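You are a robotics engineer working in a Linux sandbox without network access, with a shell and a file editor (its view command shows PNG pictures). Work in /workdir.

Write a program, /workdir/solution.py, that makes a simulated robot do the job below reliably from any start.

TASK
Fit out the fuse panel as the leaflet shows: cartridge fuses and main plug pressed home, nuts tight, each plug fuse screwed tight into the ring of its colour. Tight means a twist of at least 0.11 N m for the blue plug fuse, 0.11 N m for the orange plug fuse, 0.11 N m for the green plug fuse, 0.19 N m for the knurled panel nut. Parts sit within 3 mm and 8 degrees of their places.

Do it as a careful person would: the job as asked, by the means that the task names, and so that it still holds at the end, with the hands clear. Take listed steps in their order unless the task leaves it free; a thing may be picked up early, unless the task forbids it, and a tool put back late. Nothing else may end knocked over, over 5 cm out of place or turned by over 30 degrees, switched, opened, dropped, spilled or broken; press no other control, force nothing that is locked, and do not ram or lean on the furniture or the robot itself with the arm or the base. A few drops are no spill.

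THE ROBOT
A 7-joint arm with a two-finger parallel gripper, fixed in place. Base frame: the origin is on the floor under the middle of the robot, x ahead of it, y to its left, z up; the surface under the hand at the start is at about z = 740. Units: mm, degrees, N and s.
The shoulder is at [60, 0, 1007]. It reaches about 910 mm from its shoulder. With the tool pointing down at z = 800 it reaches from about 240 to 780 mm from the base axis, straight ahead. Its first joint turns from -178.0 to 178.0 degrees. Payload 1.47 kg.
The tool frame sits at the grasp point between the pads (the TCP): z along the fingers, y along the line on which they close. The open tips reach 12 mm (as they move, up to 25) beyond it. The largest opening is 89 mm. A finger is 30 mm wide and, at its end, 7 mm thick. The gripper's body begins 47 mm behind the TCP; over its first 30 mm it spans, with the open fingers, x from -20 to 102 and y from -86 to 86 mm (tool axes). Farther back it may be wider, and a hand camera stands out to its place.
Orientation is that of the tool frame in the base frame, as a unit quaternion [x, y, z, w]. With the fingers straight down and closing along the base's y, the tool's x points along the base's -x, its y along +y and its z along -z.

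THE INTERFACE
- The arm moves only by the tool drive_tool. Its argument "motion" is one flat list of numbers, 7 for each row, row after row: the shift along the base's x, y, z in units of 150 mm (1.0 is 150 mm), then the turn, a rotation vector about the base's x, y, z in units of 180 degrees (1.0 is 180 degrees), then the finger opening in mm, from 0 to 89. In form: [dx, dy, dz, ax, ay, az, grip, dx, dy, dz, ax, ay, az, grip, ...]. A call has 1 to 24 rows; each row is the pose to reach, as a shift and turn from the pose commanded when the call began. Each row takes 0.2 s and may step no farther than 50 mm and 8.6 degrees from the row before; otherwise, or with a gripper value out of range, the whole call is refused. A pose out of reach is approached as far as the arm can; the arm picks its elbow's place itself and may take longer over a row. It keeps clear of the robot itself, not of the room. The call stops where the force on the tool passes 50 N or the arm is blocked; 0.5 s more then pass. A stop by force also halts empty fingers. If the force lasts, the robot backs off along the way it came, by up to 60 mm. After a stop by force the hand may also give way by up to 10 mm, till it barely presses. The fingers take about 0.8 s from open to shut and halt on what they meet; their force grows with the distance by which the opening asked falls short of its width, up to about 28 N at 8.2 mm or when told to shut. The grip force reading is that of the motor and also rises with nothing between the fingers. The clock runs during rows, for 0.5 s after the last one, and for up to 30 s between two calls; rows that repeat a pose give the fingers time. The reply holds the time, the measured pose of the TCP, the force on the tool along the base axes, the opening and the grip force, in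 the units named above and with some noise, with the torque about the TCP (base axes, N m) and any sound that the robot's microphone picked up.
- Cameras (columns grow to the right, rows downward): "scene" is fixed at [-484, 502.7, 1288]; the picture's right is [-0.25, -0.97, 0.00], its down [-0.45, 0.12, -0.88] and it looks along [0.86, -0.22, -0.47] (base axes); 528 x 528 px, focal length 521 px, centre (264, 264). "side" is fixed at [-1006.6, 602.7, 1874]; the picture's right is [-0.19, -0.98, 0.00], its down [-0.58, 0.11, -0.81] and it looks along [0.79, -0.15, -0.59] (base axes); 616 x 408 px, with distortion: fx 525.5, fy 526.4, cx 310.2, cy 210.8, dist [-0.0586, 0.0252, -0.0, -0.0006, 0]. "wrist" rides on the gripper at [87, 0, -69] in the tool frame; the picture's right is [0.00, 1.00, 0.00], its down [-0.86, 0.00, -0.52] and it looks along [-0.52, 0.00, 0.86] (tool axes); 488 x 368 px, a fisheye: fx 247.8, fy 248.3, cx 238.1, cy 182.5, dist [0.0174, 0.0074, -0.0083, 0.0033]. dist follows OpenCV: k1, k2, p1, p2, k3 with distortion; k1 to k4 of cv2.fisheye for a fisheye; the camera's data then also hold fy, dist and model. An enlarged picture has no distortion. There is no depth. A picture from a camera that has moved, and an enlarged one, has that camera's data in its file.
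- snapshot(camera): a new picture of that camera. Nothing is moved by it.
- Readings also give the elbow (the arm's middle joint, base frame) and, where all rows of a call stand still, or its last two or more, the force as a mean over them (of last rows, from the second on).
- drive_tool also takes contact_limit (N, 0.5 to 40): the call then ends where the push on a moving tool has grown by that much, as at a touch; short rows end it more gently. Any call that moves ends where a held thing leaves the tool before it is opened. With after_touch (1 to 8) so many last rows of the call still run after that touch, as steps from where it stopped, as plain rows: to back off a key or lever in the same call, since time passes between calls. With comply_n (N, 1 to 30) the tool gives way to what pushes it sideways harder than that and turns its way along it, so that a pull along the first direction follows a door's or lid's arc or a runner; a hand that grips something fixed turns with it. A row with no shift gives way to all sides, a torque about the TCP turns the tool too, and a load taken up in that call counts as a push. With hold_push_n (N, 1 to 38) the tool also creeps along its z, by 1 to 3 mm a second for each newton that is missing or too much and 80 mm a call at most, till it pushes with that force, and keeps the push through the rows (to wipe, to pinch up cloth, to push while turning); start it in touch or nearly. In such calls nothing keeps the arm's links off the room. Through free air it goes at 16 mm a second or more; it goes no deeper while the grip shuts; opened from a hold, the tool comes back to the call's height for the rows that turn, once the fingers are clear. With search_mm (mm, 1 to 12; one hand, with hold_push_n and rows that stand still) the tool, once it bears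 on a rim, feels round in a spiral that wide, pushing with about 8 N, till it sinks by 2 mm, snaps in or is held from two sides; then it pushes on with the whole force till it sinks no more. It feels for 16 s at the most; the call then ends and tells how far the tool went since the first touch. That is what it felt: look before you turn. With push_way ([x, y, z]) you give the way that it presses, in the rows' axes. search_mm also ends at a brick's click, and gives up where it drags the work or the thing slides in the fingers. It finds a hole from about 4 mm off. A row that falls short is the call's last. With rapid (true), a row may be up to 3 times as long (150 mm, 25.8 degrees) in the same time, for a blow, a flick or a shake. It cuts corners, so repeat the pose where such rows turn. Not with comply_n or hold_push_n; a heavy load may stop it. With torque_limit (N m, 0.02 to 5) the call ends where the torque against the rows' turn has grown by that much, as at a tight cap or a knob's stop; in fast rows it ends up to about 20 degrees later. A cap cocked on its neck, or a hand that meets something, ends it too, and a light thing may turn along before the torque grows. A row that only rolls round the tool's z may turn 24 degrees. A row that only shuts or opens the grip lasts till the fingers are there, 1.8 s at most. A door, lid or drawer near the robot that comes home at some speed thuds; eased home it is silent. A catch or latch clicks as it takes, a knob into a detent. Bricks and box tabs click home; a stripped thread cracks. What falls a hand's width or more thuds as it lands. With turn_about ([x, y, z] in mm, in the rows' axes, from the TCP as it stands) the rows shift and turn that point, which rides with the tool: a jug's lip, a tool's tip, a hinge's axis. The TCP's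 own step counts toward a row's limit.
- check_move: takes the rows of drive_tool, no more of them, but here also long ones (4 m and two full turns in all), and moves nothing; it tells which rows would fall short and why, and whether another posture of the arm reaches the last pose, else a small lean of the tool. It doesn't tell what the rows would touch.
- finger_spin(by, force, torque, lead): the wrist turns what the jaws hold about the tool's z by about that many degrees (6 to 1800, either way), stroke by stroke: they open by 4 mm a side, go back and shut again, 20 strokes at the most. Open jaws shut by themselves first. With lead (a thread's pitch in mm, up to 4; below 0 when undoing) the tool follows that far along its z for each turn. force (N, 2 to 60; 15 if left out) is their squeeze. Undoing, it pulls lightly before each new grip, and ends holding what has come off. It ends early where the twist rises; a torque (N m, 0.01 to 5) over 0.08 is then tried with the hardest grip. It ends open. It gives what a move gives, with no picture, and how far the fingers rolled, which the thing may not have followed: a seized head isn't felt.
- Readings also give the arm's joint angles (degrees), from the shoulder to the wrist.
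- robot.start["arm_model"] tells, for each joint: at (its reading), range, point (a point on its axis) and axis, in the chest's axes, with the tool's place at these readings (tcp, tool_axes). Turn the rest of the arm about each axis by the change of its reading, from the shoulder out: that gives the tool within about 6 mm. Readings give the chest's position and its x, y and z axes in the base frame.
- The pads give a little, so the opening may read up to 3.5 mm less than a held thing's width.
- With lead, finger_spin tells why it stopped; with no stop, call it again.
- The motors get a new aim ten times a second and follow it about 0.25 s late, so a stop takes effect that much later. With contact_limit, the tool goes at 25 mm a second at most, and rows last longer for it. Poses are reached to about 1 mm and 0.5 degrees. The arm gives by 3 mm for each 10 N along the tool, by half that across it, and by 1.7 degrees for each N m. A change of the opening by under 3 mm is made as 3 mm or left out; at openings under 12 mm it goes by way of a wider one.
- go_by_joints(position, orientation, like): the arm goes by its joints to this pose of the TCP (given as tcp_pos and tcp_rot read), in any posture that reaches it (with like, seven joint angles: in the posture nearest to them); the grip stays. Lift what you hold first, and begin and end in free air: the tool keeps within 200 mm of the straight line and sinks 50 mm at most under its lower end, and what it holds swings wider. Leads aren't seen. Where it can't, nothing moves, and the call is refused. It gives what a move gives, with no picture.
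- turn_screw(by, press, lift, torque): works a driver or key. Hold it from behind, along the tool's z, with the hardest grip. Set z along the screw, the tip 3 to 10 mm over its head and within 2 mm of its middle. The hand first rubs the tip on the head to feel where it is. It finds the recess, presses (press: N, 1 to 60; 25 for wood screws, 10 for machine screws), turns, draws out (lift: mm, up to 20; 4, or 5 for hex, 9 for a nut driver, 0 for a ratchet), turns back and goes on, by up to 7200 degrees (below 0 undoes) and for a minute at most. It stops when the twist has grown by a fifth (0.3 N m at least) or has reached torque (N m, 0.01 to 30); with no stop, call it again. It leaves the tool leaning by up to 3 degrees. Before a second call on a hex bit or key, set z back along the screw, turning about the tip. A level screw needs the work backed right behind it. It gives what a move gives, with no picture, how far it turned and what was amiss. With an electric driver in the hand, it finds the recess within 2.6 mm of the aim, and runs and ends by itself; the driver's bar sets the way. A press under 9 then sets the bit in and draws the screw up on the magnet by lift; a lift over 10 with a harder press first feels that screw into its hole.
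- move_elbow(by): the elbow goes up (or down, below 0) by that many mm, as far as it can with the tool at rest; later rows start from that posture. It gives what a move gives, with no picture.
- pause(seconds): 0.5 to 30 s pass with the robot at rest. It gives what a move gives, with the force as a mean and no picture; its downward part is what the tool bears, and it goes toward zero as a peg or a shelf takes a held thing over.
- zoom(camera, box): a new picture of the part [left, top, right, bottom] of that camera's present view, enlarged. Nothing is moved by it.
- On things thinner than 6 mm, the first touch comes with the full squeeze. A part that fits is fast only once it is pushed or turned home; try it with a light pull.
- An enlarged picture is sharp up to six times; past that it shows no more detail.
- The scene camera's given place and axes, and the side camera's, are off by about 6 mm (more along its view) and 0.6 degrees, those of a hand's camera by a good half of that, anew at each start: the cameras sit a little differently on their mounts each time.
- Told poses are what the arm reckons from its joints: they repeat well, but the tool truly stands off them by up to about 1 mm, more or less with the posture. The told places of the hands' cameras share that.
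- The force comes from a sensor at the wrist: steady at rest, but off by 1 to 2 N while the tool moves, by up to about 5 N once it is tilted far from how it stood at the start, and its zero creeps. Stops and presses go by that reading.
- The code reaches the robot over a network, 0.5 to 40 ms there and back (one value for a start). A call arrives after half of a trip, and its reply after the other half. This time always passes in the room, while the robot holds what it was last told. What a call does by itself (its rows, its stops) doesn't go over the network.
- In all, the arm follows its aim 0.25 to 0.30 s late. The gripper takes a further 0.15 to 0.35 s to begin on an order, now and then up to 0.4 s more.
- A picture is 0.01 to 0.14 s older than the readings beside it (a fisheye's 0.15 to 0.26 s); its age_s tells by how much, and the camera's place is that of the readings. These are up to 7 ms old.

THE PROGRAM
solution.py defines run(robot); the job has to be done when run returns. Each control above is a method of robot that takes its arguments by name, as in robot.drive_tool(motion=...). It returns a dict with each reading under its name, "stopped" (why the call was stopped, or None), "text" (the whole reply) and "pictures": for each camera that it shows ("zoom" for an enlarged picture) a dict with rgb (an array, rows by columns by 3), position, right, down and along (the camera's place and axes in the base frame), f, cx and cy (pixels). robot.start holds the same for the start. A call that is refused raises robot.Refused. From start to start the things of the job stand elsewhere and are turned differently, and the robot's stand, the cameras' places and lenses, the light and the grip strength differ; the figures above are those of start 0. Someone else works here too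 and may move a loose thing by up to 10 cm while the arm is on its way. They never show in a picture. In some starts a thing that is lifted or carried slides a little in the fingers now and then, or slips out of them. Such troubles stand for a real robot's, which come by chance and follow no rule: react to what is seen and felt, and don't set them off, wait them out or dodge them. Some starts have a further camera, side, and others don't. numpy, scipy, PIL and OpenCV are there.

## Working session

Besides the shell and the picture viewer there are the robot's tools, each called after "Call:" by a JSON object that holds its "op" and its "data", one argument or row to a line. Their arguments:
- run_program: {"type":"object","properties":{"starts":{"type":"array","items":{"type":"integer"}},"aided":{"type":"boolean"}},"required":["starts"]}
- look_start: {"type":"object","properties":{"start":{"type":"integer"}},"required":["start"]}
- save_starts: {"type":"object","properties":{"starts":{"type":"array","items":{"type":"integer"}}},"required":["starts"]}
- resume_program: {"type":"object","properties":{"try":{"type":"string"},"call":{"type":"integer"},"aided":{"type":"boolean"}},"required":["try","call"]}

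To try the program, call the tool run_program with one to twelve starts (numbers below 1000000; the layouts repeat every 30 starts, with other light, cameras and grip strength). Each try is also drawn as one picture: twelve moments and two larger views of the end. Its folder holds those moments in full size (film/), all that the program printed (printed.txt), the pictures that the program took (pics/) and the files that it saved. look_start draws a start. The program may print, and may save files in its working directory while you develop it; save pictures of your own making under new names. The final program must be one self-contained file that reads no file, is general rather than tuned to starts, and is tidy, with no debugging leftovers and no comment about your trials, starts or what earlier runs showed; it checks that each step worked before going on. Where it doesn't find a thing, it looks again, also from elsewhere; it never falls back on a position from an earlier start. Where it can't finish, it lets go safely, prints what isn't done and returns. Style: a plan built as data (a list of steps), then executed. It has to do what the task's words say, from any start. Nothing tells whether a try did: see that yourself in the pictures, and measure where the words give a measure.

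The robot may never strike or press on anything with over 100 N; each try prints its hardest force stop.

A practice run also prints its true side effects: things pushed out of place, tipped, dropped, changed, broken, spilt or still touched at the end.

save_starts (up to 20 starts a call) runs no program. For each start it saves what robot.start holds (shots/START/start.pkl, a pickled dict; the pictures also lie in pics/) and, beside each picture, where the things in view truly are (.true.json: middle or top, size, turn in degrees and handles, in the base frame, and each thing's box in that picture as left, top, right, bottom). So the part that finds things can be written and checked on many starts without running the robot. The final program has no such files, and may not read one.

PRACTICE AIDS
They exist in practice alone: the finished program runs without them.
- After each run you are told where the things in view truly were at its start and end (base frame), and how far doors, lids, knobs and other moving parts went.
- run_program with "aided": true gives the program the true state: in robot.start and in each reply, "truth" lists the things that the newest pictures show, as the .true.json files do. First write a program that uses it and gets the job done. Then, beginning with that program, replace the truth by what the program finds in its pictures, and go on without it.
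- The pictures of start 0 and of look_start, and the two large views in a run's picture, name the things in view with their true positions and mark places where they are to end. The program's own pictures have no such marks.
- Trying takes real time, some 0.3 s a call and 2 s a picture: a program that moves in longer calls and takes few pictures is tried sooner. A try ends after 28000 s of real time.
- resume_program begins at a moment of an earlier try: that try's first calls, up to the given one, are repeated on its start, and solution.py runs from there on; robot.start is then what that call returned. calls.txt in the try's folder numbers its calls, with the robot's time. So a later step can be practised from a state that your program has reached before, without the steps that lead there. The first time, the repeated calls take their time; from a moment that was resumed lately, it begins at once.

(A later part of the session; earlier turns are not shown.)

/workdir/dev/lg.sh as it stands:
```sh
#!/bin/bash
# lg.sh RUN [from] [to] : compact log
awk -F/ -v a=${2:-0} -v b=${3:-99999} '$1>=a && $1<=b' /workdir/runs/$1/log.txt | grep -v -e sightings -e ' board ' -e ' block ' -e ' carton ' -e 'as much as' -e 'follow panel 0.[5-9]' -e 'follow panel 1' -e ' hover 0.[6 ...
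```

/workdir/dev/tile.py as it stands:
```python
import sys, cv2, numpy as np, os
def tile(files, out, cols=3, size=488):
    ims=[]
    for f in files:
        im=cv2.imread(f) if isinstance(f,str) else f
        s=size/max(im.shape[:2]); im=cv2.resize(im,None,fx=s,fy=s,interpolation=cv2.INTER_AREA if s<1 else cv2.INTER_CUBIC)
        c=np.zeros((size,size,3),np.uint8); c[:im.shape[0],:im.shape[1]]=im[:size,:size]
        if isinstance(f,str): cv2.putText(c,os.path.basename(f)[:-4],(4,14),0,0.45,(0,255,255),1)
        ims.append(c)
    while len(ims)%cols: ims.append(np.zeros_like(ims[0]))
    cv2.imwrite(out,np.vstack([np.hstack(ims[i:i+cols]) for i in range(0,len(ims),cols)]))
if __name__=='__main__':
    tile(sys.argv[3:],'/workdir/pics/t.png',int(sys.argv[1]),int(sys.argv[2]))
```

```bash
cd /workdir; cat src/g_handling.py
```

```text
# ---------------------------------------------------------------- finding, taking and carrying parts

@dataclass(eq=False)
class Load:
    """What the hand carries, and its pose in the tool's frame."""
    kind: Kind
    held: np.ndarray
    width: float
    origin: np.ndarray
    prospects: np.ndarray


def measure(kind, shape, guesses, views, limit, spread=(5, 5, 5, 12, 12, 12), axes=None):
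    """A part's pose near one of the guesses, and how sure it is."""
    keep_measure(kind, shape, guesses, views, limit, spread, axes)  #DEV
    if kind is PANEL_COVER:
        pose, quality = refine(shape, guesses[0], views, spread, (limit * 0.6, 6, 4, 2, 1.2, 0.8, 0.6), axes=axes)
    else:
        pose, quality = recognise(shape, guesses, views, limit, spread, axes)
    draw(kind.name, views, shape, pose, kind is not PANEL_COVER)  #DEV
    return pose, quality


def rate(tools, widths, gap, terrain, cost):
    """Adds, to the cost of each tool pose (a row for each width), that of the crowding there."""
    cost = cost.copy()
    for width in set(widths):
        chosen = np.isfinite(cost) & (np.array(widths) == width)[:, None]
        cost[chosen] += terrain.crowding(tools[chosen], width, gap)
    return cost


def cheapest(cost):
    return np.unravel_index(np.argmin(cost), cost.shape)


class Handler:
    """Looks over the bench, and takes, carries and sets down its parts."""

    RELEASE = 7.0  # by how much the fingers open to let go
    STANDOFF = 55.0
    DROP = 6.0  # how high over the bench a part may be let go

    def __init__(self, robot):
        self.arm = Arm(robot)
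        self.camera = Camera(self.arm)
        self.bench = self.load = None
        self.surveys, self.bad_grips = 0, []

    # ---- getting about

    def hub(self):
        """The hand's pose high over the front of the work, with free air all round."""
        return from_stance(np.r_[carry(self.bench.panel, (-40, -170, 230)), 0, 0, np.clip(self.arm.stance[5], -90, 90)])

    def room(self, terrain, tools):
        if not self.load:
            return terrain.room(tools, max(self.arm.opening, self.arm.width), terrain.easy)
        return np.minimum(terrain.room(tools, self.load.width, terrain.easy),
                          terrain.above(terrain.easy, tools @ self.load.held, self.load.kind.cloud))

    def raised(self, values, level, inward):
        """The stance with the hand and its load at least this high, and moved toward the hub."""
        tool = from_stance(values)
        points = carry(self.load.held, self.load.kind.points) if self.load else np.array([[0, 0, 25]])
        lift = max(0, BENCH + level - carry(tool, points)[:, 2].min())
        way = (self.hub()[:3, 3] - values[:3]) * (1, 1, 0)
        tool = shift(*UP * lift + unit(way) * min(inward, np.linalg.norm(way))) @ tool
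        return np.r_[within_reach(from_stance(np.r_[tool[:3, 3], values[3:]]))[:3, 3], values[3:]]

    def route(self, goal):
        """The shortest of a few ways to the goal that keeps clear of everything."""
        terrain = self.bench.terrain()
        start, end = self.arm.stance, stance(goal)
        wanted = min(14, self.room(terrain, np.array([self.arm.aim, goal])).min()) - 1.5
        routes = []
        for level, inward in itertools.product((0, 55, 80, 130, 190), (0, 70, 160, 600)):
            routes.append([start, self.raised(start, level, 0), self.raised(start, level, inward),
                           self.raised(end, level, inward), self.raised(end, level, 0), end])
        for stops in sorted(routes, key=lambda stops: len(glide(stops))):
            rows = np.array(glide(stops, 12))
            if self.room(terrain, rows).min() >= wanted and posture(rows)[0].max() < LONGEST_STRETCH:
                return glide(stops)
        raise Trouble('there is no clear way')

    def travel(self, goal, rest=1):
        self.arm.raise_elbow()
        if self.arm.askew > 65 and self.arm.drive(self.route(self.hub())):
            self.arm.unwind()
        if not self.arm.drive(self.route(goal) + [goal] * rest):
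            raise Trouble(f'the arm did not get there ({self.arm.reply["stopped"] or "out of reach"})')

    def withdraw(self):
        """Backs the hand away along its fingers, and lifts it."""
        goal = within_reach(shift(z=12) @ self.arm.pose @ shift(z=-32))
        if not self.arm.reach(goal, contact_limit=12):
            raise Trouble('the hand is caught')

    # ---- looking

    def begin(self):
        """Finds the work, takes the hand to a safe place over it and learns how its camera sits."""
        arm, camera = self.arm, self.camera
        fixed = [View(picture, Eye(picture)) for name, picture in arm.reply['pictures'].items() if name != 'wrist']
        views = [camera.first] + fixed
        score, cover = find_cover_roughly(views)
        for turn in (70, 70, 70):
            log('cover roughly', score, cover[:3, 3], bearing(cover[:3, 0]))  #DEV
            if score > 0.15:
                break
            here = arm.stance
            drawn_in = np.r_[here[:3] - 0.15 * (here[:3] - SHOULDER) * (1, 1, 0), here[3:]]
            arm.drive(glide([here, drawn_in, drawn_in - np.sign(here[5]) * turn * np.eye(6)[5]]))
            score, cover = find_cover_roughly([camera.snapshot()] + fixed)
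        if cover[:3, 1] @ outward(cover[:3, 3]) < 0:
            cover = cover @ spin(z=180)
        self.bench = bench = Bench(cover @ shift(0, 175, -3))
        here, end = arm.stance, stance(self.overhead(-40, -110))
        aside = np.r_[here[:3] + np.clip((end[:3] - here[:3]) * (1, 1, 0), -70, 70), here[3:]]
        over = np.r_[end[:2], max(here[2], end[2]), 0, 0, end[5]]
        arm.fingers(50)
        if not arm.drive(glide([here, aside, over])):
            raise Trouble('the arm could not leave its start')
        if max(abs(arm.joints[2]), abs(arm.joints[4]) - 20) > 35:
            arm.unwind()
        arm.fingers(89)
        arm.drive(glide([arm.stance, end]) + [from_stance(end)] * 2)
        view = camera.snapshot()
        camera.eye.learn_wood(view.picture['rgb'].reshape(-1, 3))
        bench.search_panel([view], range(0, 360, 6))

    def overhead(self, x, y):
        """The pose in which the camera looks straight down on this place of the panel's frame."""
        tool = self.bench.panel @ spin(z=90) @ DOWN @ spin(y=31)
        return within_reach(self.camera.aimed_at(carry(self.bench.panel, (x, y, 0)), tool, 380))

    def sweep(self):
        """Pictures of the whole work place from above, taken from other spots each time."""
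        aside, back = ((0, -80), (-45, -40), (25, -125))[self.surveys % 3]
        self.surveys += 1
        stations = [self.overhead(x + aside, back) for x in (-340, -200, -60, 80, 220)]
        if apart(self.arm.aim, stations[-1]) < apart(self.arm.aim, stations[0]):
            stations.reverse()
        self.arm.fingers(89)
        views = []
        for station in stations:
            self.travel(station)
            views.append(self.camera.snapshot())
        return views

    def calibrate(self, views):
        bench, camera = self.bench, self.camera
        middle = carry(bench.panel, (-10, 0, 30))
        for turn, lean in ((0, 0), (90, 0), (90, 31), (180, 0)):
            tool = bench.panel @ spin(z=turn) @ DOWN @ spin(y=lean)
            self.travel(within_reach(camera.aimed_at(middle, tool, 240 + lean)), rest=2)
            views = views + [camera.close_up(middle, 130)]
        for _ in range(2):
            bench.panel, fit = calibrate(camera.eye, bench.panel_shape(), bench.panel, views)
        log('calibrated', fit, six(camera.eye.fix), bench.panel[:3, 3], bearing(bench.panel[:3, 0]))  #DEV
        if fit < 0.45:
            raise Trouble('the panel is not seen clearly')
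        camera.calibrated = True

    def survey(self):
        """Learns anew where everything is."""
        bench = self.bench
        views = self.sweep()
        if not self.camera.calibrated:
            self.camera.eye.learn_wood(np.vstack([view.picture['rgb'].reshape(-1, 3) for view in views]))
            bench.search_panel(views, range(-9, 10, 3))
            bench.map_room(views)
            self.calibrate(views)
            bench.map_room(views)
        for view in views:
            view.cover += bench.screens
        if all(kind is not PANEL_COVER for kind, _ in bench.fitted.values()):
            bench.find_cover(views)
        hidden = bench.cover is not None and bench.cover[2, 3] > BENCH + 10
        if not hidden and bench.follow_panel(views) is None:
            bench.search_panel(views, range(-30, 31, 4))
            bench.follow_panel(views)
        bench.map_things(views)
        bench.spot_parts(views)
        bench.map_spots(views)
        keep('survey', views, bench)  #DEV

    def look_at(self, point, radius, unlike=None):
        """A close picture of the point, from another side than the view `unlike`."""
        arm, terrain, around = self.arm, self.bench.terrain(), self.bench.terrain(but=point)
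        across = np.cross(outward(point), UP)
        tools = np.array([
            self.camera.aimed_at(point, spin(*across * lean) @ spin(z=yaw) @ DOWN, distance + 0.5 * radius)
            for lean in (0, 15, 30, 42) for yaw in range(0, 360, 20) for distance in (170, 235)])
        eyes = (tools @ self.camera.mount)[:, :3, 3]
        moves = np.array([stance(tool) for tool in tools]) - arm.stance
        cost = (strain(tools) + np.linalg.norm(moves * (0.05, 0.05, 0.05, 0.2, 0.2, 0.2), axis=1)
                + 60 * ramp(angle(eyes - point, UP), 38, 65) + 0.05 * np.linalg.norm(eyes - point, axis=1))
        if unlike is not None:
            cost += 100 * ramp(angle(eyes - point, unlike.pose[:3, 3] - point), 36, 10)
        for index, eye in enumerate(eyes):
            sight = point + np.outer(range(30, 160, 6), unit(eye - point))
            cost[index] += 60 * (around.above(around.close, np.eye(4), sight)[0] < 4)
        cost[terrain.room(tools, 70, terrain.easy) < 15] = np.inf
        if not np.isfinite(cost.min()):
            raise Trouble('there is no place to look from')
        arm.fingers(70)
        self.travel(tools[np.argmin(cost)], rest=2)
        return self.camera.close_up(point, radius)

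    def examine(self, kind, point):
        """The pose of a part of this kind near the point, from two pictures; None if there is none."""
        views, pose = [], None
        for limit, enough in ((24, 0.3), (10, 0.5)):
            views.append(self.look_at(point, kind.radius + limit + 8, *views))
            known = [] if pose is None else [pose]
            for tried in (kind.usual, kind.usual + kind.others):
                pose, quality = measure(kind, kind.shape, known + [shift(*point) @ turn for turn in tried], views, limit)
                if quality > 0.75:
                    break
            log('examine', kind.name, quality, report(self, kind, pose))  #DEV
            if quality < enough:
                return None
            point = pose[:3, 3]
        return kind.tidy(pose)

    def examine_cover(self, pose):
        first = self.look_at(pose[:3, 3], 150)
        views = [first, self.look_at(pose[:3, 3], 150, first)]
        pose, fit = measure(PANEL_COVER, COVER, [pose], views, 15, (5, 5, 4, 2, 2, 3))
        log('examine cover', fit, report(self, PANEL_COVER, pose))  #DEV
        return (pose if fit > 0.55 else None), views

    def comb(self, kind, field, terrain):
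        """Searches a part of the panel closely, since a part that lies there shows poorly from afar."""
        bench, view, found = self.bench, self.look_at(field[:3, 3], 90), []
        for point in carry(field, slab((-27, 27), (-45, 0, 45), (0,))):
            place = shift(*terrain.rest_point(point, kind))
            pose, quality = measure(kind, kind.shape, [place @ turn for turn in kind.usual + kind.others], [view], 36)
            log('  combed', quality, report(self, kind, pose))  #DEV
            if quality > 0.45 and not bench.is_fitted(pose[:3, 3]):
                found.append((quality, pose[:3, 3]))
        return [point for _, point in sorted(found, key=lambda entry: -entry[0])]

    def likely_places(self, kind):
        """Where to look for a part: first near where it was lost, then wherever else it may be."""
        bench, terrain = self.bench, self.bench.terrain()
        sightings = sorted((seen for seen in bench.sightings if seen.kind is kind), key=lambda seen: -seen.contrast)
        for close in (True, False):
            chosen = [seen for seen in sightings if near(seen.point, bench.lost, 80) == close][:3]
            yield from (terrain.rest_point(seen.point, kind) for seen in chosen
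                        if seen.contrast > 0.4 * chosen[0].contrast)
            for field in (bench.panel @ shift(x, 0, COVER_TOP) for x in (-110, 0, 110)):
                if near(field[:3, 3], bench.lost, 80) == close:
                    yield from (point for point in self.comb(kind, field, terrain) if not near(point, bench.barren, 4))

    def locate(self, kind):
        """The pose of a loose part of this kind."""
        bench = self.bench
        if kind is PANEL_COVER:
            bench.cover = None if bench.cover is None else self.examine_cover(bench.cover)[0]
            if bench.cover is None:
                raise Trouble('the cover is not to be seen')
            return bench.cover
        for point in self.likely_places(kind):
            try:
                pose = self.examine(kind, point)
            except Trouble:
                if self.arm.reply['stopped']:
                    raise
                pose = None
            bench.sightings = [seen for seen in bench.sightings if seen.kind is not kind or not near(seen.point, [point], 5)]
            if pose is not None and not bench.is_fitted(pose[:3, 3]):
                bench.sightings.append(Sighting(kind, pose[:3, 3], 2.0))
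                return pose
            bench.barren.append(point)
        raise Trouble(f'the {kind.name} is not where it was seen')

    # ---- taking hold

    def seat_costs(self, kind, holds, widths, seat, terrain):
        """For each way of holding (the tool in the part's frame) and each twin: the tool at the seat, and its cost."""
        tools = seat @ np.array(kind.twins)[None] @ np.array(holds)[:, None]
        _, roll, lean, _ = posture(tools)
        cost = strain(shift(z=kind.entry + 3) @ tools) + (0.1 * roll if len(kind.twins) > 2 else 0)
        cost[lean > kind.lean] = np.inf
        return tools, rate(shift(z=kind.inside) @ tools, widths, self.RELEASE, terrain, cost)

    def prospects(self, kind, seat, terrain):
        """What it costs to take a part, by each of its grips, to its seat (first row) and to each of its rests."""
        rows = [self.seat_costs(kind, kind.holds, kind.widths, seat, terrain)[1].min(axis=1)]
        for rank, tilt in enumerate(kind.rests):
            tools = shift(z=self.DROP) @ kind.resting(tilt)[None] @ kind.holds[:, None]
            lean = angle(tools[..., :3, 2], -UP)
            cost = np.where(lean < MOST_LEAN - 1, 150 + 150 * rank + 0.5 * lean, np.inf)
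            rows.append(rate(tools, kind.widths, self.RELEASE, BARE_FLOOR, cost).min(axis=1))
        return np.array(rows)

    def choose_grip(self, kind, pose, onward, terrain):
        """The best grip on a part, given what each grip will cost from there on: its cost, tool, width and gap."""
        widths, tools = kind.widths, pose @ np.array(kind.twins)[None] @ kind.holds[:, None]
        cost = ((onward + [grip.cost for grip in kind.grips])[:, None] + 90 * np.abs(tools[..., 2, 1])
                + (strain(tools) + strain(tools @ shift(z=-self.STANDOFF))) / 2
                + 0.03 * np.abs(posture(tools)[1] - self.arm.stance[5]))
        for tool in self.bad_grips:
            if apart(tool, pose) < 45:
                cost += 50 * ramp(np.sum(tools[..., :3, :3] * tool[:3, :3], axis=(-2, -1)), 2.2, 3)
        gaps, penalties = (16, 8, 6, 5), (0, 16, 60, 120)
        cost = np.array([rate(tools, widths, gap, terrain, cost + penalty) for gap, penalty in zip(gaps, penalties)])
        gap, grip, twin = cheapest(cost)
        log('grip', 'cost', cost.min(), 'onward', onward[grip], 'width', widths[grip], 'gap', gaps[gap], 'pitch', angle(kind.holds[grip][:3, 2], -UP), 'posture', np.array(posture(tools[grip, twin])))  #DEV
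        return cost.min(), tools[grip, twin], widths[grip], gaps[gap]

    def draw_out(self, pose, terrain):
        """Pushes a cartridge that lies along a side wall of the case to where it can be gripped."""
        arm, panel = self.arm, self.bench.panel
        ends = carry(inverse(panel) @ pose, ((0, 0, -25), (0, 0, 25)))
        way = CLEARING - ends[:, 0].mean()
        start = panel @ shift(*ends[np.argmin(ends[:, 0] * way)]) @ spin(z=180 * (way < 0))
        tools, cost = map(np.array, zip(*pushes()))
        for share in np.linspace(0, 1, 20):
            passing = start @ shift(share * abs(way)) @ tools
            cost += (strain(passing) + strain(passing @ shift(z=-self.STANDOFF))) / 30
            cost += 3 * (terrain.room(passing, STRADDLE, terrain.tight) < 0.8)
            cost[terrain.room(passing, STRADDLE, terrain.bare) < 0.8] = np.inf
        if np.isinf(cost.min()) or not 40 < abs(ends[:, 1].mean()) < 60 or np.ptp(ends[:, 0]) < 40:
            return
        tool, step = start @ tools[np.argmin(cost)], shift(*way * panel[:3, 0])
        log('draw out', cost.min(), way, panel[:3, :3].T @ tool[:3, 2], panel[:3, :3].T @ tool[:3, 0], carry(inverse(tool), start[:3, 3]))  #DEV
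        arm.fingers(STRADDLE)
        self.travel(tool @ shift(z=-self.STANDOFF), rest=0)
        arm.reach(tool @ shift(z=-8), 6, contact_limit=4)
        unloaded = arm.force
        arm.reach(tool @ shift(z=3), 1.5, contact_limit=3)
        log('  touched', carry(inverse(tool), arm.pose[:3, 3]))  #DEV
        if apart(arm.pose, tool) < 3.5:
            arm.reach(shift(z=-2) @ step @ arm.bear(1, unloaded), 3, contact_limit=9)
            log('  drawn', carry(inverse(step @ tool), arm.pose[:3, 3]), arm.force - unloaded)  #DEV
        arm.reach(arm.pose @ shift(z=-25), 10)
        self.bench.lost.append(carry(step, pose[:3, 3]))

    def close_on(self, tool, width):
        """Moves the open fingers in to this pose, feeling for anything in the way, and shuts them."""
        arm = self.arm
        if arm.reach(tool @ shift(z=-22), 12, contact_limit=5) and arm.reach(tool @ shift(z=-7), 3, contact_limit=4):
            arm.reach(tool, 1.5, contact_limit=4)
        if apart(arm.pose, tool) > 2.5:
            raise Trouble('the fingers met something')
        self.shut_on(width)

    def shut_on(self, width):
        self.arm.fingers(0)
        if not -3.5 < self.arm.width - width < 2.5:
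            raise Trouble('the fingers did not close on the part')

    def pick(self, kind, pose, seat):
        arm, terrain = self.arm, self.bench.terrain(but=pose[:3, 3])
        prospects = self.prospects(kind, seat, terrain)
        cost, tool, width, gap = self.choose_grip(kind, pose, prospects.min(axis=0), terrain)
        if not np.isfinite(cost):
            if kind is CARTRIDGE_FUSE:
                self.draw_out(pose, terrain)
            raise Trouble(f'the {kind.name} cannot be gripped where it lies')
        self.bad_grips.append(tool)
        arm.fingers(width + gap)
        self.travel(tool @ shift(z=-self.STANDOFF), rest=2)
        view = self.camera.close_up(pose[:3, 3], kind.radius + 14)
        again, quality = measure(kind, kind.shape, [pose], [view], 10, (3, 3, 0.25, 1, 1, 3))
        log('hover', quality, again[:3, 3] - pose[:3, 3])  #DEV
        if quality < 0.45 or apart(again, pose) > 5:
            raise Trouble(f'the {kind.name} has moved')
        again = frame(again[:3, 3], pose[:3, :3]) if kind.round else again
        self.close_on(again @ inverse(pose) @ tool, width)
        held = inverse(arm.pose) @ again
        anchor = carry(inverse(tool) @ pose, (0, 0, 0))
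        self.load = Load(kind, shift(y=anchor[1] - held[1, 3]) @ held, width, again, prospects)
        self.bench.forget(pose[:3, 3])
        if kind is PANEL_COVER:
            self.bench.cover = None
            self.bench.sightings = [seen for seen in self.bench.sightings if not within_outline(seen.point, pose)]
        if not arm.reach(within_reach(shift(z=36) @ arm.pose), 12, contact_limit=9) or not arm.holding:
            raise Trouble(f'the {kind.name} did not come up')
        self.bad_grips.pop()

    def check_load(self):
        """Sees how the load sits in the fingers."""
        arm, load = self.arm, self.load
        if not arm.holding:
            raise Trouble(f'the {load.kind.name} has slipped out')
        kind, expected = load.kind, arm.pose @ load.held
        view = self.camera.close_up(expected[:3, 3], kind.radius + 12)
        pivot, level = arm.pose @ shift(z=18), spin(z=bearing(arm.pose[:3, 1]) - 90)
        steady, loose = (0.8, 0.7, 3, 1.5, 4, 2), (2, 1, 5, 3, 15, 4)
        found = [refine(kind.shape, expected, [view], steady, stacked=kind is not PANEL_COVER, axes=level)]
        for pitches, spread in (([0], steady), (range(-40, 41, 10), loose)):
            guesses = [pivot @ spin(y=pitch) @ inverse(pivot) @ expected for pitch in sorted(pitches, key=abs)]
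            pose, quality = measure(kind, kind.shape, guesses, [view], 10, spread, level)
            log('in hand', kind.name, quality, found[0][1], six(inverse(pivot) @ (kind.nearest(expected, pose)) @ inverse(expected) @ pivot), 'held', (inverse(arm.pose) @ pose)[:3, 3], report(self, kind, pose))  #DEV
            found.append((pose, quality))
            if quality > 0.6 and apart(pose, expected) < 2:
                break
        pose, quality = max(found, key=lambda entry: entry[1] - 0.025 * min(apart(entry[0], expected), 6))
        if quality < 0.25:
            raise Trouble(f'the {kind.name} is not seen in the hand')
        load.held = inverse(arm.pose) @ kind.nearest(expected, pose)
        return view

    # ---- letting go

    def let_go(self):
        self.load = None
        if self.arm.opening == 0:
            self.arm.fingers(self.arm.width + self.RELEASE)
        self.withdraw()

    def bare_spots(self, terrain):
        """Places on the bench with room for the load, near where it came from and well within reach."""
        origin, panel = self.load.origin, self.bench.panel
        if self.load.kind is PANEL_COVER:
            level = shift(*origin[:2, 3], panel[2, 3]) @ spin(z=bearing(origin[:3, 0]))
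            return np.array([level if origin[2, 3] < BENCH + 10 else panel @ shift(y=-175)])
        spots, wood = map(np.array, zip(*self.bench.spots))
        taken = terrain.above(terrain.easy, spots, lathe((0, 0), (15, 0), (30, 0), (45, 0), sides=12)) < -1
        way, stretch = (np.linalg.norm(spots[:, :3, 3] - at, axis=1) for at in (origin[:3, 3], SHOULDER))
        spots = spots[np.argsort(way + 5 * np.maximum(0, stretch - 630) + 600 * (1 - wood) + 1e4 * taken)[:40:3]]
        return np.array([spot @ spin(z=heading) for spot in spots for heading in range(0, 360, 30)])

    def next_grip_cost(self, rank, places, terrain):
        """How hard it would be to get further with the load, once it lies at these places in this rest."""
        kind = self.load.kind
        useful = np.isfinite(self.load.prospects[:rank + 1]).any(axis=0)
        tools, widths = kind.resting(kind.rests[rank])[None] @ kind.holds[useful, None], kind.widths[useful]
        lean = angle(tools[..., :3, 2], -UP) + 200 * np.abs(tools[..., 2, 1])
        ease = rate(tools, widths, 8, BARE_FLOOR, np.where(lean < MOST_LEAN, lean / 5, np.inf))
        grip, twin = np.unravel_index(np.argsort(ease, axis=None)[:8], ease.shape)
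        tools = places[None] @ tools[grip, twin, None]
        cost = strain(tools) + strain(tools @ shift(z=-self.STANDOFF)) + ease[grip, twin, None]
        return rate(tools, widths[grip], 8, terrain, cost).min(axis=0, initial=150)

    def resting_place(self):
        """The tool's pose that sets the load down where it can best be taken up again."""
        load, terrain = self.load, self.bench.terrain()
        places = self.bare_spots(terrain)
        for rank, tilt in enumerate(load.kind.rests):
            tools = places[:, None] @ load.kind.resting(tilt)[None] @ inverse(load.held)
            cost = (strain(shift(z=25) @ tools) + 0.05 * np.abs(posture(tools)[1] - self.arm.stance[5])
                    + 0.03 * np.linalg.norm(tools[..., :3, 3] - self.arm.pose[:3, 3], axis=-1))
            if np.isfinite(cost).any():
                cost += self.next_grip_cost(rank, places, terrain)[:, None]
                cost = rate(shift(z=self.DROP) @ tools, [load.width] * len(tools), self.RELEASE, terrain, cost)
            if np.isfinite(cost).any():
                log('rest', tilt, cost.min())  #DEV
                return tools[cheapest(cost)]
        raise Trouble(f'there is no place to set the {load.kind.name} down')

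    def set_down(self):
        arm, load = self.arm, self.load
        self.travel(shift(z=28) @ self.resting_place(), rest=2)
        self.check_load()
        tool = self.resting_place()
        self.travel(shift(z=22) @ tool, rest=0)
        arm.reach(shift(z=5) @ tool, 6, contact_limit=4)
        arm.reach(shift(z=-4) @ tool, 1.3, contact_limit=3)
        pose = arm.pose @ load.held
        log('set down', report(self, load.kind, pose))  #DEV
        self.let_go()
        if load.kind is PANEL_COVER:
            self.bench.cover = pose
        else:
            self.bench.sightings.append(Sighting(load.kind, pose[:3, 3], 2.0))

    def free_hand(self):
        """Ends with an empty hand, clear of the work, whatever it was doing."""
        arm = self.arm
        arm.rest()
        if self.load and arm.holding:
            try:
                arm.reach(within_reach(shift(z=25) @ arm.pose), 10, contact_limit=9)
                self.set_down()
                return
            except Trouble as trouble:
                print(f'  while setting it down: {trouble}')
                if arm.holding:
                    arm.reach(shift(z=-150) @ arm.pose, 3, contact_limit=3)
        if self.load:
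            self.bench.lost.append((arm.pose @ self.load.held)[:3, 3])
        self.let_go()
```

```bash
cd /workdir; bash dev/lg.sh 027_start66 1040 1400 190 | grep -v twist | tail -50; ls runs/027_start66 | grep -n "^d" | tail -32 | tr '\n' ' '
```

```text
1044 examine main plug 0.76 at [91.6 -128.6 18.2] tilt 37.3 err [-0.4 0.7 0.2] t37
1044 grip cost 50.84 onward 0.00 width 42.60 gap 16 pitch 0.00 posture [492.99 -116.32 37.25 31.54]
1068 in hand main plug 0.32 0.28 [-0.49 0.06 0.73 -0.21 -6.46 -0.03] held [-0.86 0.06 18.98] at [-45.5 -0.5 81.8] tilt 6.7 err [7.3 -5.8 14.7] t0
1068 in hand main plug 0.42 0.28 [-0.68 -0.03 0.46 -0.69 -25.94 0.69] held [-1.12 -0.03 18.56] at [-45.7 -0.4 82.2] tilt 26.2 err [7.2 -5.6 15.1] t0
1076 in hand main plug 0.45 0.48 [1.59 -0.17 -1.64 0.12 -3.32 -0.5] held [0.44 -0.2 16.86] at [-45.5 0.2 84.5] tilt 3.1 err [-0.9 2.6 20.4] t26
1076 in hand main plug 0.53 0.48 [6.44 -3.14 3.19 0.25 31.74 -0.3] held [5.79 -3.17 22.26] at [-52.6 -2.9 82.] tilt 32.0 err [-8.1 5.5 17.9] t26
1081 felt [0. 0.] height 28.78 side [3.86 0.09] [3.86 0.39] [0.2 0.6 0.4]
1091 felt [4.03 0.19] height 28.78 side [6.16 1.39] [6.36 0.99] [0.3 0. 0.9]
1101 felt [4.66 -0.45] height 28.38 side [7.26 0.89] [7.46 0.69] [0.7 0.3 0.8]
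1116 felt [5.93 -1.72] height 19.68 side [6.26 -2.11] [6.26 -2.31] [0.3 -0.2 0.9]
1124 felt [5.3 -1.08] height 19.68 side [5.76 -1.11] [5.76 -1.41] [0.2 0. 1.3]
1132 felt [5.22 -2.43] height 19.88 side [5.66 -3.01] [5.76 -3.21] [0.2 0.1 1.3]
1140 felt [4.59 -1.79] height 19.78 side [4.76 -1.41] [4.76 -1.41] [0.6 0.5 0.4]
1148 felt [3.95 -1.15] height 19.78 side [4.36 -0.91] [4.26 -0.81] [0.9 0.7 0.7]
1155 felt [3.4 0.83] height 19.78 side [4.46 0.09] [4.46 -0.01] [0.6 0.3 0.9]
1161 in hand main plug 0.28 0.23 [3.43 -0.44 1.47 0.11 -1.58 -0.31] held [3.92 -0.66 18.32] at [-50.3 -0.1 83.] tilt 1.6 err [-2.4 2.3 9.9] t38
1161 in hand main plug 0.47 0.23 [4.32 2.1 2.25 0.69 30.71 -0.41] held [4.12 1.89 19.01] at [-50.8 2.4 82.5] tilt 30.7 err [-0.9 4.5 9.4] t38
1161 >> main plug: the main plug did not go in
1161 ===== main plug 1
1164 rest 38 23.93
1166 in hand main plug 0.70 0.35 [-3.86 -1.7 4.19 0.04 8.44 -0.11] held [0.36 0.19 22.59] at [9.6 -150. 41.5] tilt 46.1 err [-1. 0.9 4.5] t45
1166 in hand main plug 0.70 0.35 [-5.72 -1.75 6.27 0.24 8.84 0.17] held [-1.5 0.15 24.64] at [9.8 -149.9 38.8] tilt 46.5 err [-0.8 0.8 1.7] t45
1166 rest 38 15.24
1170 set down at [9.9 -148.6 22.6] tilt 37.9 err [0.2 1.7 -14.5] t45
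1201 inspect 0.00 at [-44.6 0.2 40.3] tilt 2.1 err [65.7 145.2 22.2] t37
1204 examine main plug 0.94 at [11.6 -148.3 18.6] tilt 37.2 err [0.4 0.5 0.5] t37
1210 examine main plug 0.91 at [11.4 -148.3 18.2] tilt 37.3 err [0.3 0.6 0.1] t37
1210 grip cost 40.19 onward 0.00 width 42.60 gap 16 pitch 0.00 posture [483.33 -135.03 37.27 21.94]
1230 in hand main plug 0.57 0.57 [-0.01 -0.01 0.41 0.1 0.62 0.47] held [-0.36 -0.01 17.89] at [-45.3 -0.1 82.3] tilt 0.5 err [-0. 0.5 0.2] t0
1230 in hand main plug 0.55 0.57 [-0.13 -0.01 0.6 0.01 1.09 0.45] held [-0.48 -0.01 18.09] at [-45.2 -0.1 82.1] tilt 1.0 err [0.1 0.4 0.] t0
1236 felt [0. 0.] height 9.25 side [-0.63 -0.01] [0.47 0.19] [1.5 1.1 0.4]
1255 ! ['heard: snap']
1258 pressed 22 height -0.84 snaps 1
1266 inspect 0.69 at [-44.8 0.5 44.3] tilt 0.6 err [-0.2 1.4 0.3] t0
1266 sits 0.45 -0.23 0.67
74:d083_997_plug.jpg 75:d084_997_plug.jpg 76:d085_1004_plug.jpg 77:d086_1010_plug.jpg 78:d087_1024_plug.jpg 79:d088_1036_plug.jpg 80:d089_1036_plug.jpg 81:d090_1044_plug.jpg 82:d091_1050_plug.jpg 83:d092_1068_plug.jpg 84:d093_1068_plug.jpg 85:d094_1068_panel.jpg 86:d096_1076_plug.jpg 87:d097_1076_plug.jpg 88:d098_1076_panel.jpg 89:d100_1161_plug.jpg 90:d101_1161_plug.jpg 91:d102_1161_panel.jpg 92:d104_1166_plug.jpg 93:d105_1166_plug.jpg 94:d106_1189_panel.jpg 95:d108_1201_panel.jpg 96:d109_1201_plug.jpg 97:d110_1204_plug.jpg 98:d111_1204_plug.jpg 99:d112_1210_plug.jpg 100:d113_1218_plug.jpg 101:d114_1230_plug.jpg 102:d115_1230_plug.jpg 103:d116_1230_panel.jpg 104:d118_1266_panel.jpg 105:d119_1266_plug.jpg 
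```

```bash
cd /workdir; R=runs/027_start66; python3 dev/tile.py 3 420 $R/d092* $R/d093* $R/d096* $R/d097* $R/d101* $R/d114*; cat src/d_parts.py | sed -n 1,155p
```

```text
# ---------------------------------------------------------------- parts

@dataclass(frozen=True, eq=False)
class Grip:
    """A way to hold a part: the tool's pose in the part's frame."""
    tool: np.ndarray
    width: float
    cost: float


def grips(anchor, width, pitches, depths, slides=(0, -7, 7), natural=0, cost=0.0):
    """Grips that close along the y of an anchor in the part, pitched about that line."""
    made = []
    for pitch, depth, slide in itertools.product(pitches, depths, slides):
        tool = anchor @ spin(y=pitch) @ DOWN @ shift(slide, 0, depth - tip_reach(width))
        lean = abs(pitch - natural)
        oddness = 8 * (lean > 5) + 0.3 * lean + 2 * abs(depth - depths[0]) + 1.5 * abs(slide)
        made.append(Grip(tool, width, cost + oddness))
    return made


def end_grips(length):
    """Grips along a part's axis, for when it lies with its side against something."""
    return [grip for tilt in (90, -90) for grip in grips(spin(x=tilt), length, [0], (5, 3), range(-12, 13, 6), cost=60)]


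def attitudes(tilts, spins=(0,)):
    """Ways to lie on the bench: each tilt toward all sides, with these turns about the own axis."""
    return [spin(z=heading) @ spin(x=tilt) @ spin(z=own) for tilt in tilts for own in spins
            for heading in range(0, 360, 360 if tilt in (0, 180) else 24)]


@dataclass(frozen=True, eq=False)
class Kind:
    name: str
    shape: list
    marks: list  # sets of (look, radius) by which it shows from afar
    usual: list  # attitudes to try first
    others: list
    twins: list  # turns that leave it as it was
    grips: list
    stature: float  # how high it stands on the bench
    lean: float  # how far the tool may lean as it puts the part in
    rests: list  # tilts at which it stays put when set down, the best first
    entry: float  # how far above its seat it first meets the panel
    inside: float  # how far above its seat it is sure to have found its way in
    push: float = 0.0  # the force that it takes to get there
    round: bool = True

    @cached_property
    def points(self):
        return np.vstack([points for _, points in self.shape])

    @cached_property
    def radius(self):
        return np.linalg.norm(self.points, axis=1).max()

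    @cached_property
    def holds(self):
        return np.array([grip.tool for grip in self.grips])

    @cached_property
    def widths(self):
        return np.array([grip.width for grip in self.grips])

    @cached_property
    def cloud(self):
        return np.vstack([scatter(points, 6 if self.radius < 50 else 12) for _, points in self.shape])

    def resting(self, tilt):
        """The poses in which it lies at this tilt on a floor through the origin."""
        lift = -carry(spin(x=tilt), self.points)[:, 2].min()
        return shift(z=lift) @ spin(x=tilt) @ np.array(self.twins)

    def tidy(self, pose):
        """The same pose; a round part is spun so that its x axis is level."""
        if not self.round or abs(pose[2, 2]) > 0.9999:
            return pose
        level = unit(np.cross(UP, pose[:3, 2]))
        return frame(pose[:3, 3], np.c_[level, np.cross(pose[:3, 2], level), pose[:3, 2]])

    def nearest(self, pose, seat):
        """The pose on the seat that takes the least turning from this one."""
        twins = [seat @ twin for twin in self.twins]
        goal = max(twins, key=lambda twin: np.sum(twin[:3, :3] * pose[:3, :3]))
        if self.round:
            return frame(seat[:3, 3], (swing(pose[:3, 2], goal[:3, 2]) @ pose)[:3, :3])
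        return goal

    def miss(self, pose, seat):
        """How far the part is off its seat: sideways, upward, and in degrees."""
        goal = self.nearest(pose, seat)
        off = pose[:3, 3] - goal[:3, 3]
        return np.hypot(*off[:2]), off[2], np.linalg.norm(turn_between(goal, pose))


ALL_ROUND = [spin(z=turn) for turn in range(0, 360, 15)]
ANY_PITCH = range(-170, 181, 10)
PAD_CORNERS = (-11.5, 11.5)
STRADDLE = 36  # an opening with which one finger is inside the case and the other outside

CARTRIDGE_FUSE = Kind(
    'cartridge fuse', CARTRIDGE, marks=[[('red', 10), ('brass', 24)]],
    usual=attitudes([90])[:8], others=attitudes([0, 35, 65]),
    twins=[flip @ twin for flip in (np.eye(4), DOWN) for twin in ALL_ROUND],
    grips=(grips(shift(), 13.7, range(10, 171, 10), (2.5, 4), natural=90)
           + grips(spin(x=90), 50.6, [0], (2, -2), range(-15, 16, 5), cost=30)
           + [grip for skew in (-12, -6, 6, 12) for grip in
              grips(spin(x=90) @ spin(z=skew), 52, [0], (2,), range(-9, 10, 3), cost=60)]
           + [grip for along in range(-20, 21, 5) for grip in
              grips(shift(z=along), 13.7, range(30, 91, 10), (3,), (0, 11), natural=90, cost=10 + abs(along) / 2)]),
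    stature=20, lean=6, rests=[90], entry=9.5, inside=7.7)
PANEL_COVER = Kind(
    'cover', COVER, marks=[], usual=[], others=[], twins=[np.eye(4)],
    grips=[grip for turn, width, cost in ((90, 10, 0), (270, 10, 0), (0, 42.5, 60), (180, 42.5, 60))
           for grip in grips(shift(HANDLE_X, 0, 13) @ spin(z=turn), width, [0], (8,), (0,), cost=cost)],
    stature=22, lean=9, rests=[0], entry=12, inside=4, round=False)
PANEL_NUT = Kind(
    'nut', NUT, marks=[[('steel', 11), ('foreign', 12)], [('shine', 11)]],
    usual=attitudes([0]), others=attitudes([20, 45, 70, 90, 120, 150, 180]), twins=ALL_ROUND,
    grips=(grips(shift(z=2.5), 23.7, ANY_PITCH, (5.5, 3.5, 1.5))
           + grips(shift(z=2.5), 23.7, (-140, -50, -40, 40, 50, 140), (1.5,), PAD_CORNERS, cost=10)
           + end_grips(14.6)),
    stature=15, lean=45, rests=[0, 90, 104], entry=8.8, inside=8)
PLUG_FUSES = {colour: Kind(
    f'{colour} plug fuse', plug_fuse(colour), marks=[[(colour, 16)]],
    usual=attitudes([0]), others=attitudes([25, 55, 80, 110, 145, 180]), twins=ALL_ROUND,
    grips=(grips(shift(z=11), 32.9, ANY_PITCH, (5, 3))
           + grips(shift(z=11), 32.9, (-140, 140), (3,), PAD_CORNERS, cost=10)
           + end_grips(36.3)),
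    stature=36, lean=51, rests=[0, 80, 105], entry=19, inside=10) for colour in COLOURS}
PLUG = Kind(
    'main plug', MAIN_PLUG, marks=[[('ruddy', 21), ('black', 21)], [('black', 20)]],
    usual=attitudes([0], range(0, 180, 20)), others=attitudes([38, 125]) + attitudes([38, 75, 125, 180], (45, 90, 135)),
    twins=[np.eye(4), spin(z=180)],
    grips=(grips(shift(z=13), 11.8, [0], (7,))
           + grips(shift(z=14), 11.8, [-20, -10, 10, 20], (3.5,), cost=4)
           + [grip for turn in range(0, 180, 15) for grip in
              grips(shift(z=-2) @ spin(z=turn), 42.6, ANY_PITCH, (4,), cost=25)]),
    stature=44, lean=35, rests=[38, 125], entry=13.5, inside=9.5, push=9, round=False)
KINDS = [CARTRIDGE_FUSE, PLUG, *PLUG_FUSES.values(), PANEL_NUT]


def pushes():
    """Ways to push a cartridge along x with one fingertip, from the middle of its rear end: (tool, cost).

    The tip slopes and hooks over that end, the steeper and farther the surer; at a pinch it rubs flat on the top.
    """
    hooks = [(0, -3), *itertools.product((16, 25, 35, 45), (3, 5, 8, 12))]
    for (slope, hook), roll, yaw, side in itertools.product(hooks, (-10, 0, 10), (0, 180), (-1, 1)):
        touch = spin(x=roll) @ shift(z=7) @ spin(y=-slope) @ shift(15 - hook, side * (STRADDLE / 2 + 3.5))
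        tool = touch @ spin(z=yaw) @ DOWN @ shift(z=-tip_reach(STRADDLE))
        yield tool, abs(roll) + (2000 / slope + 150 / hook if slope else 400)
```

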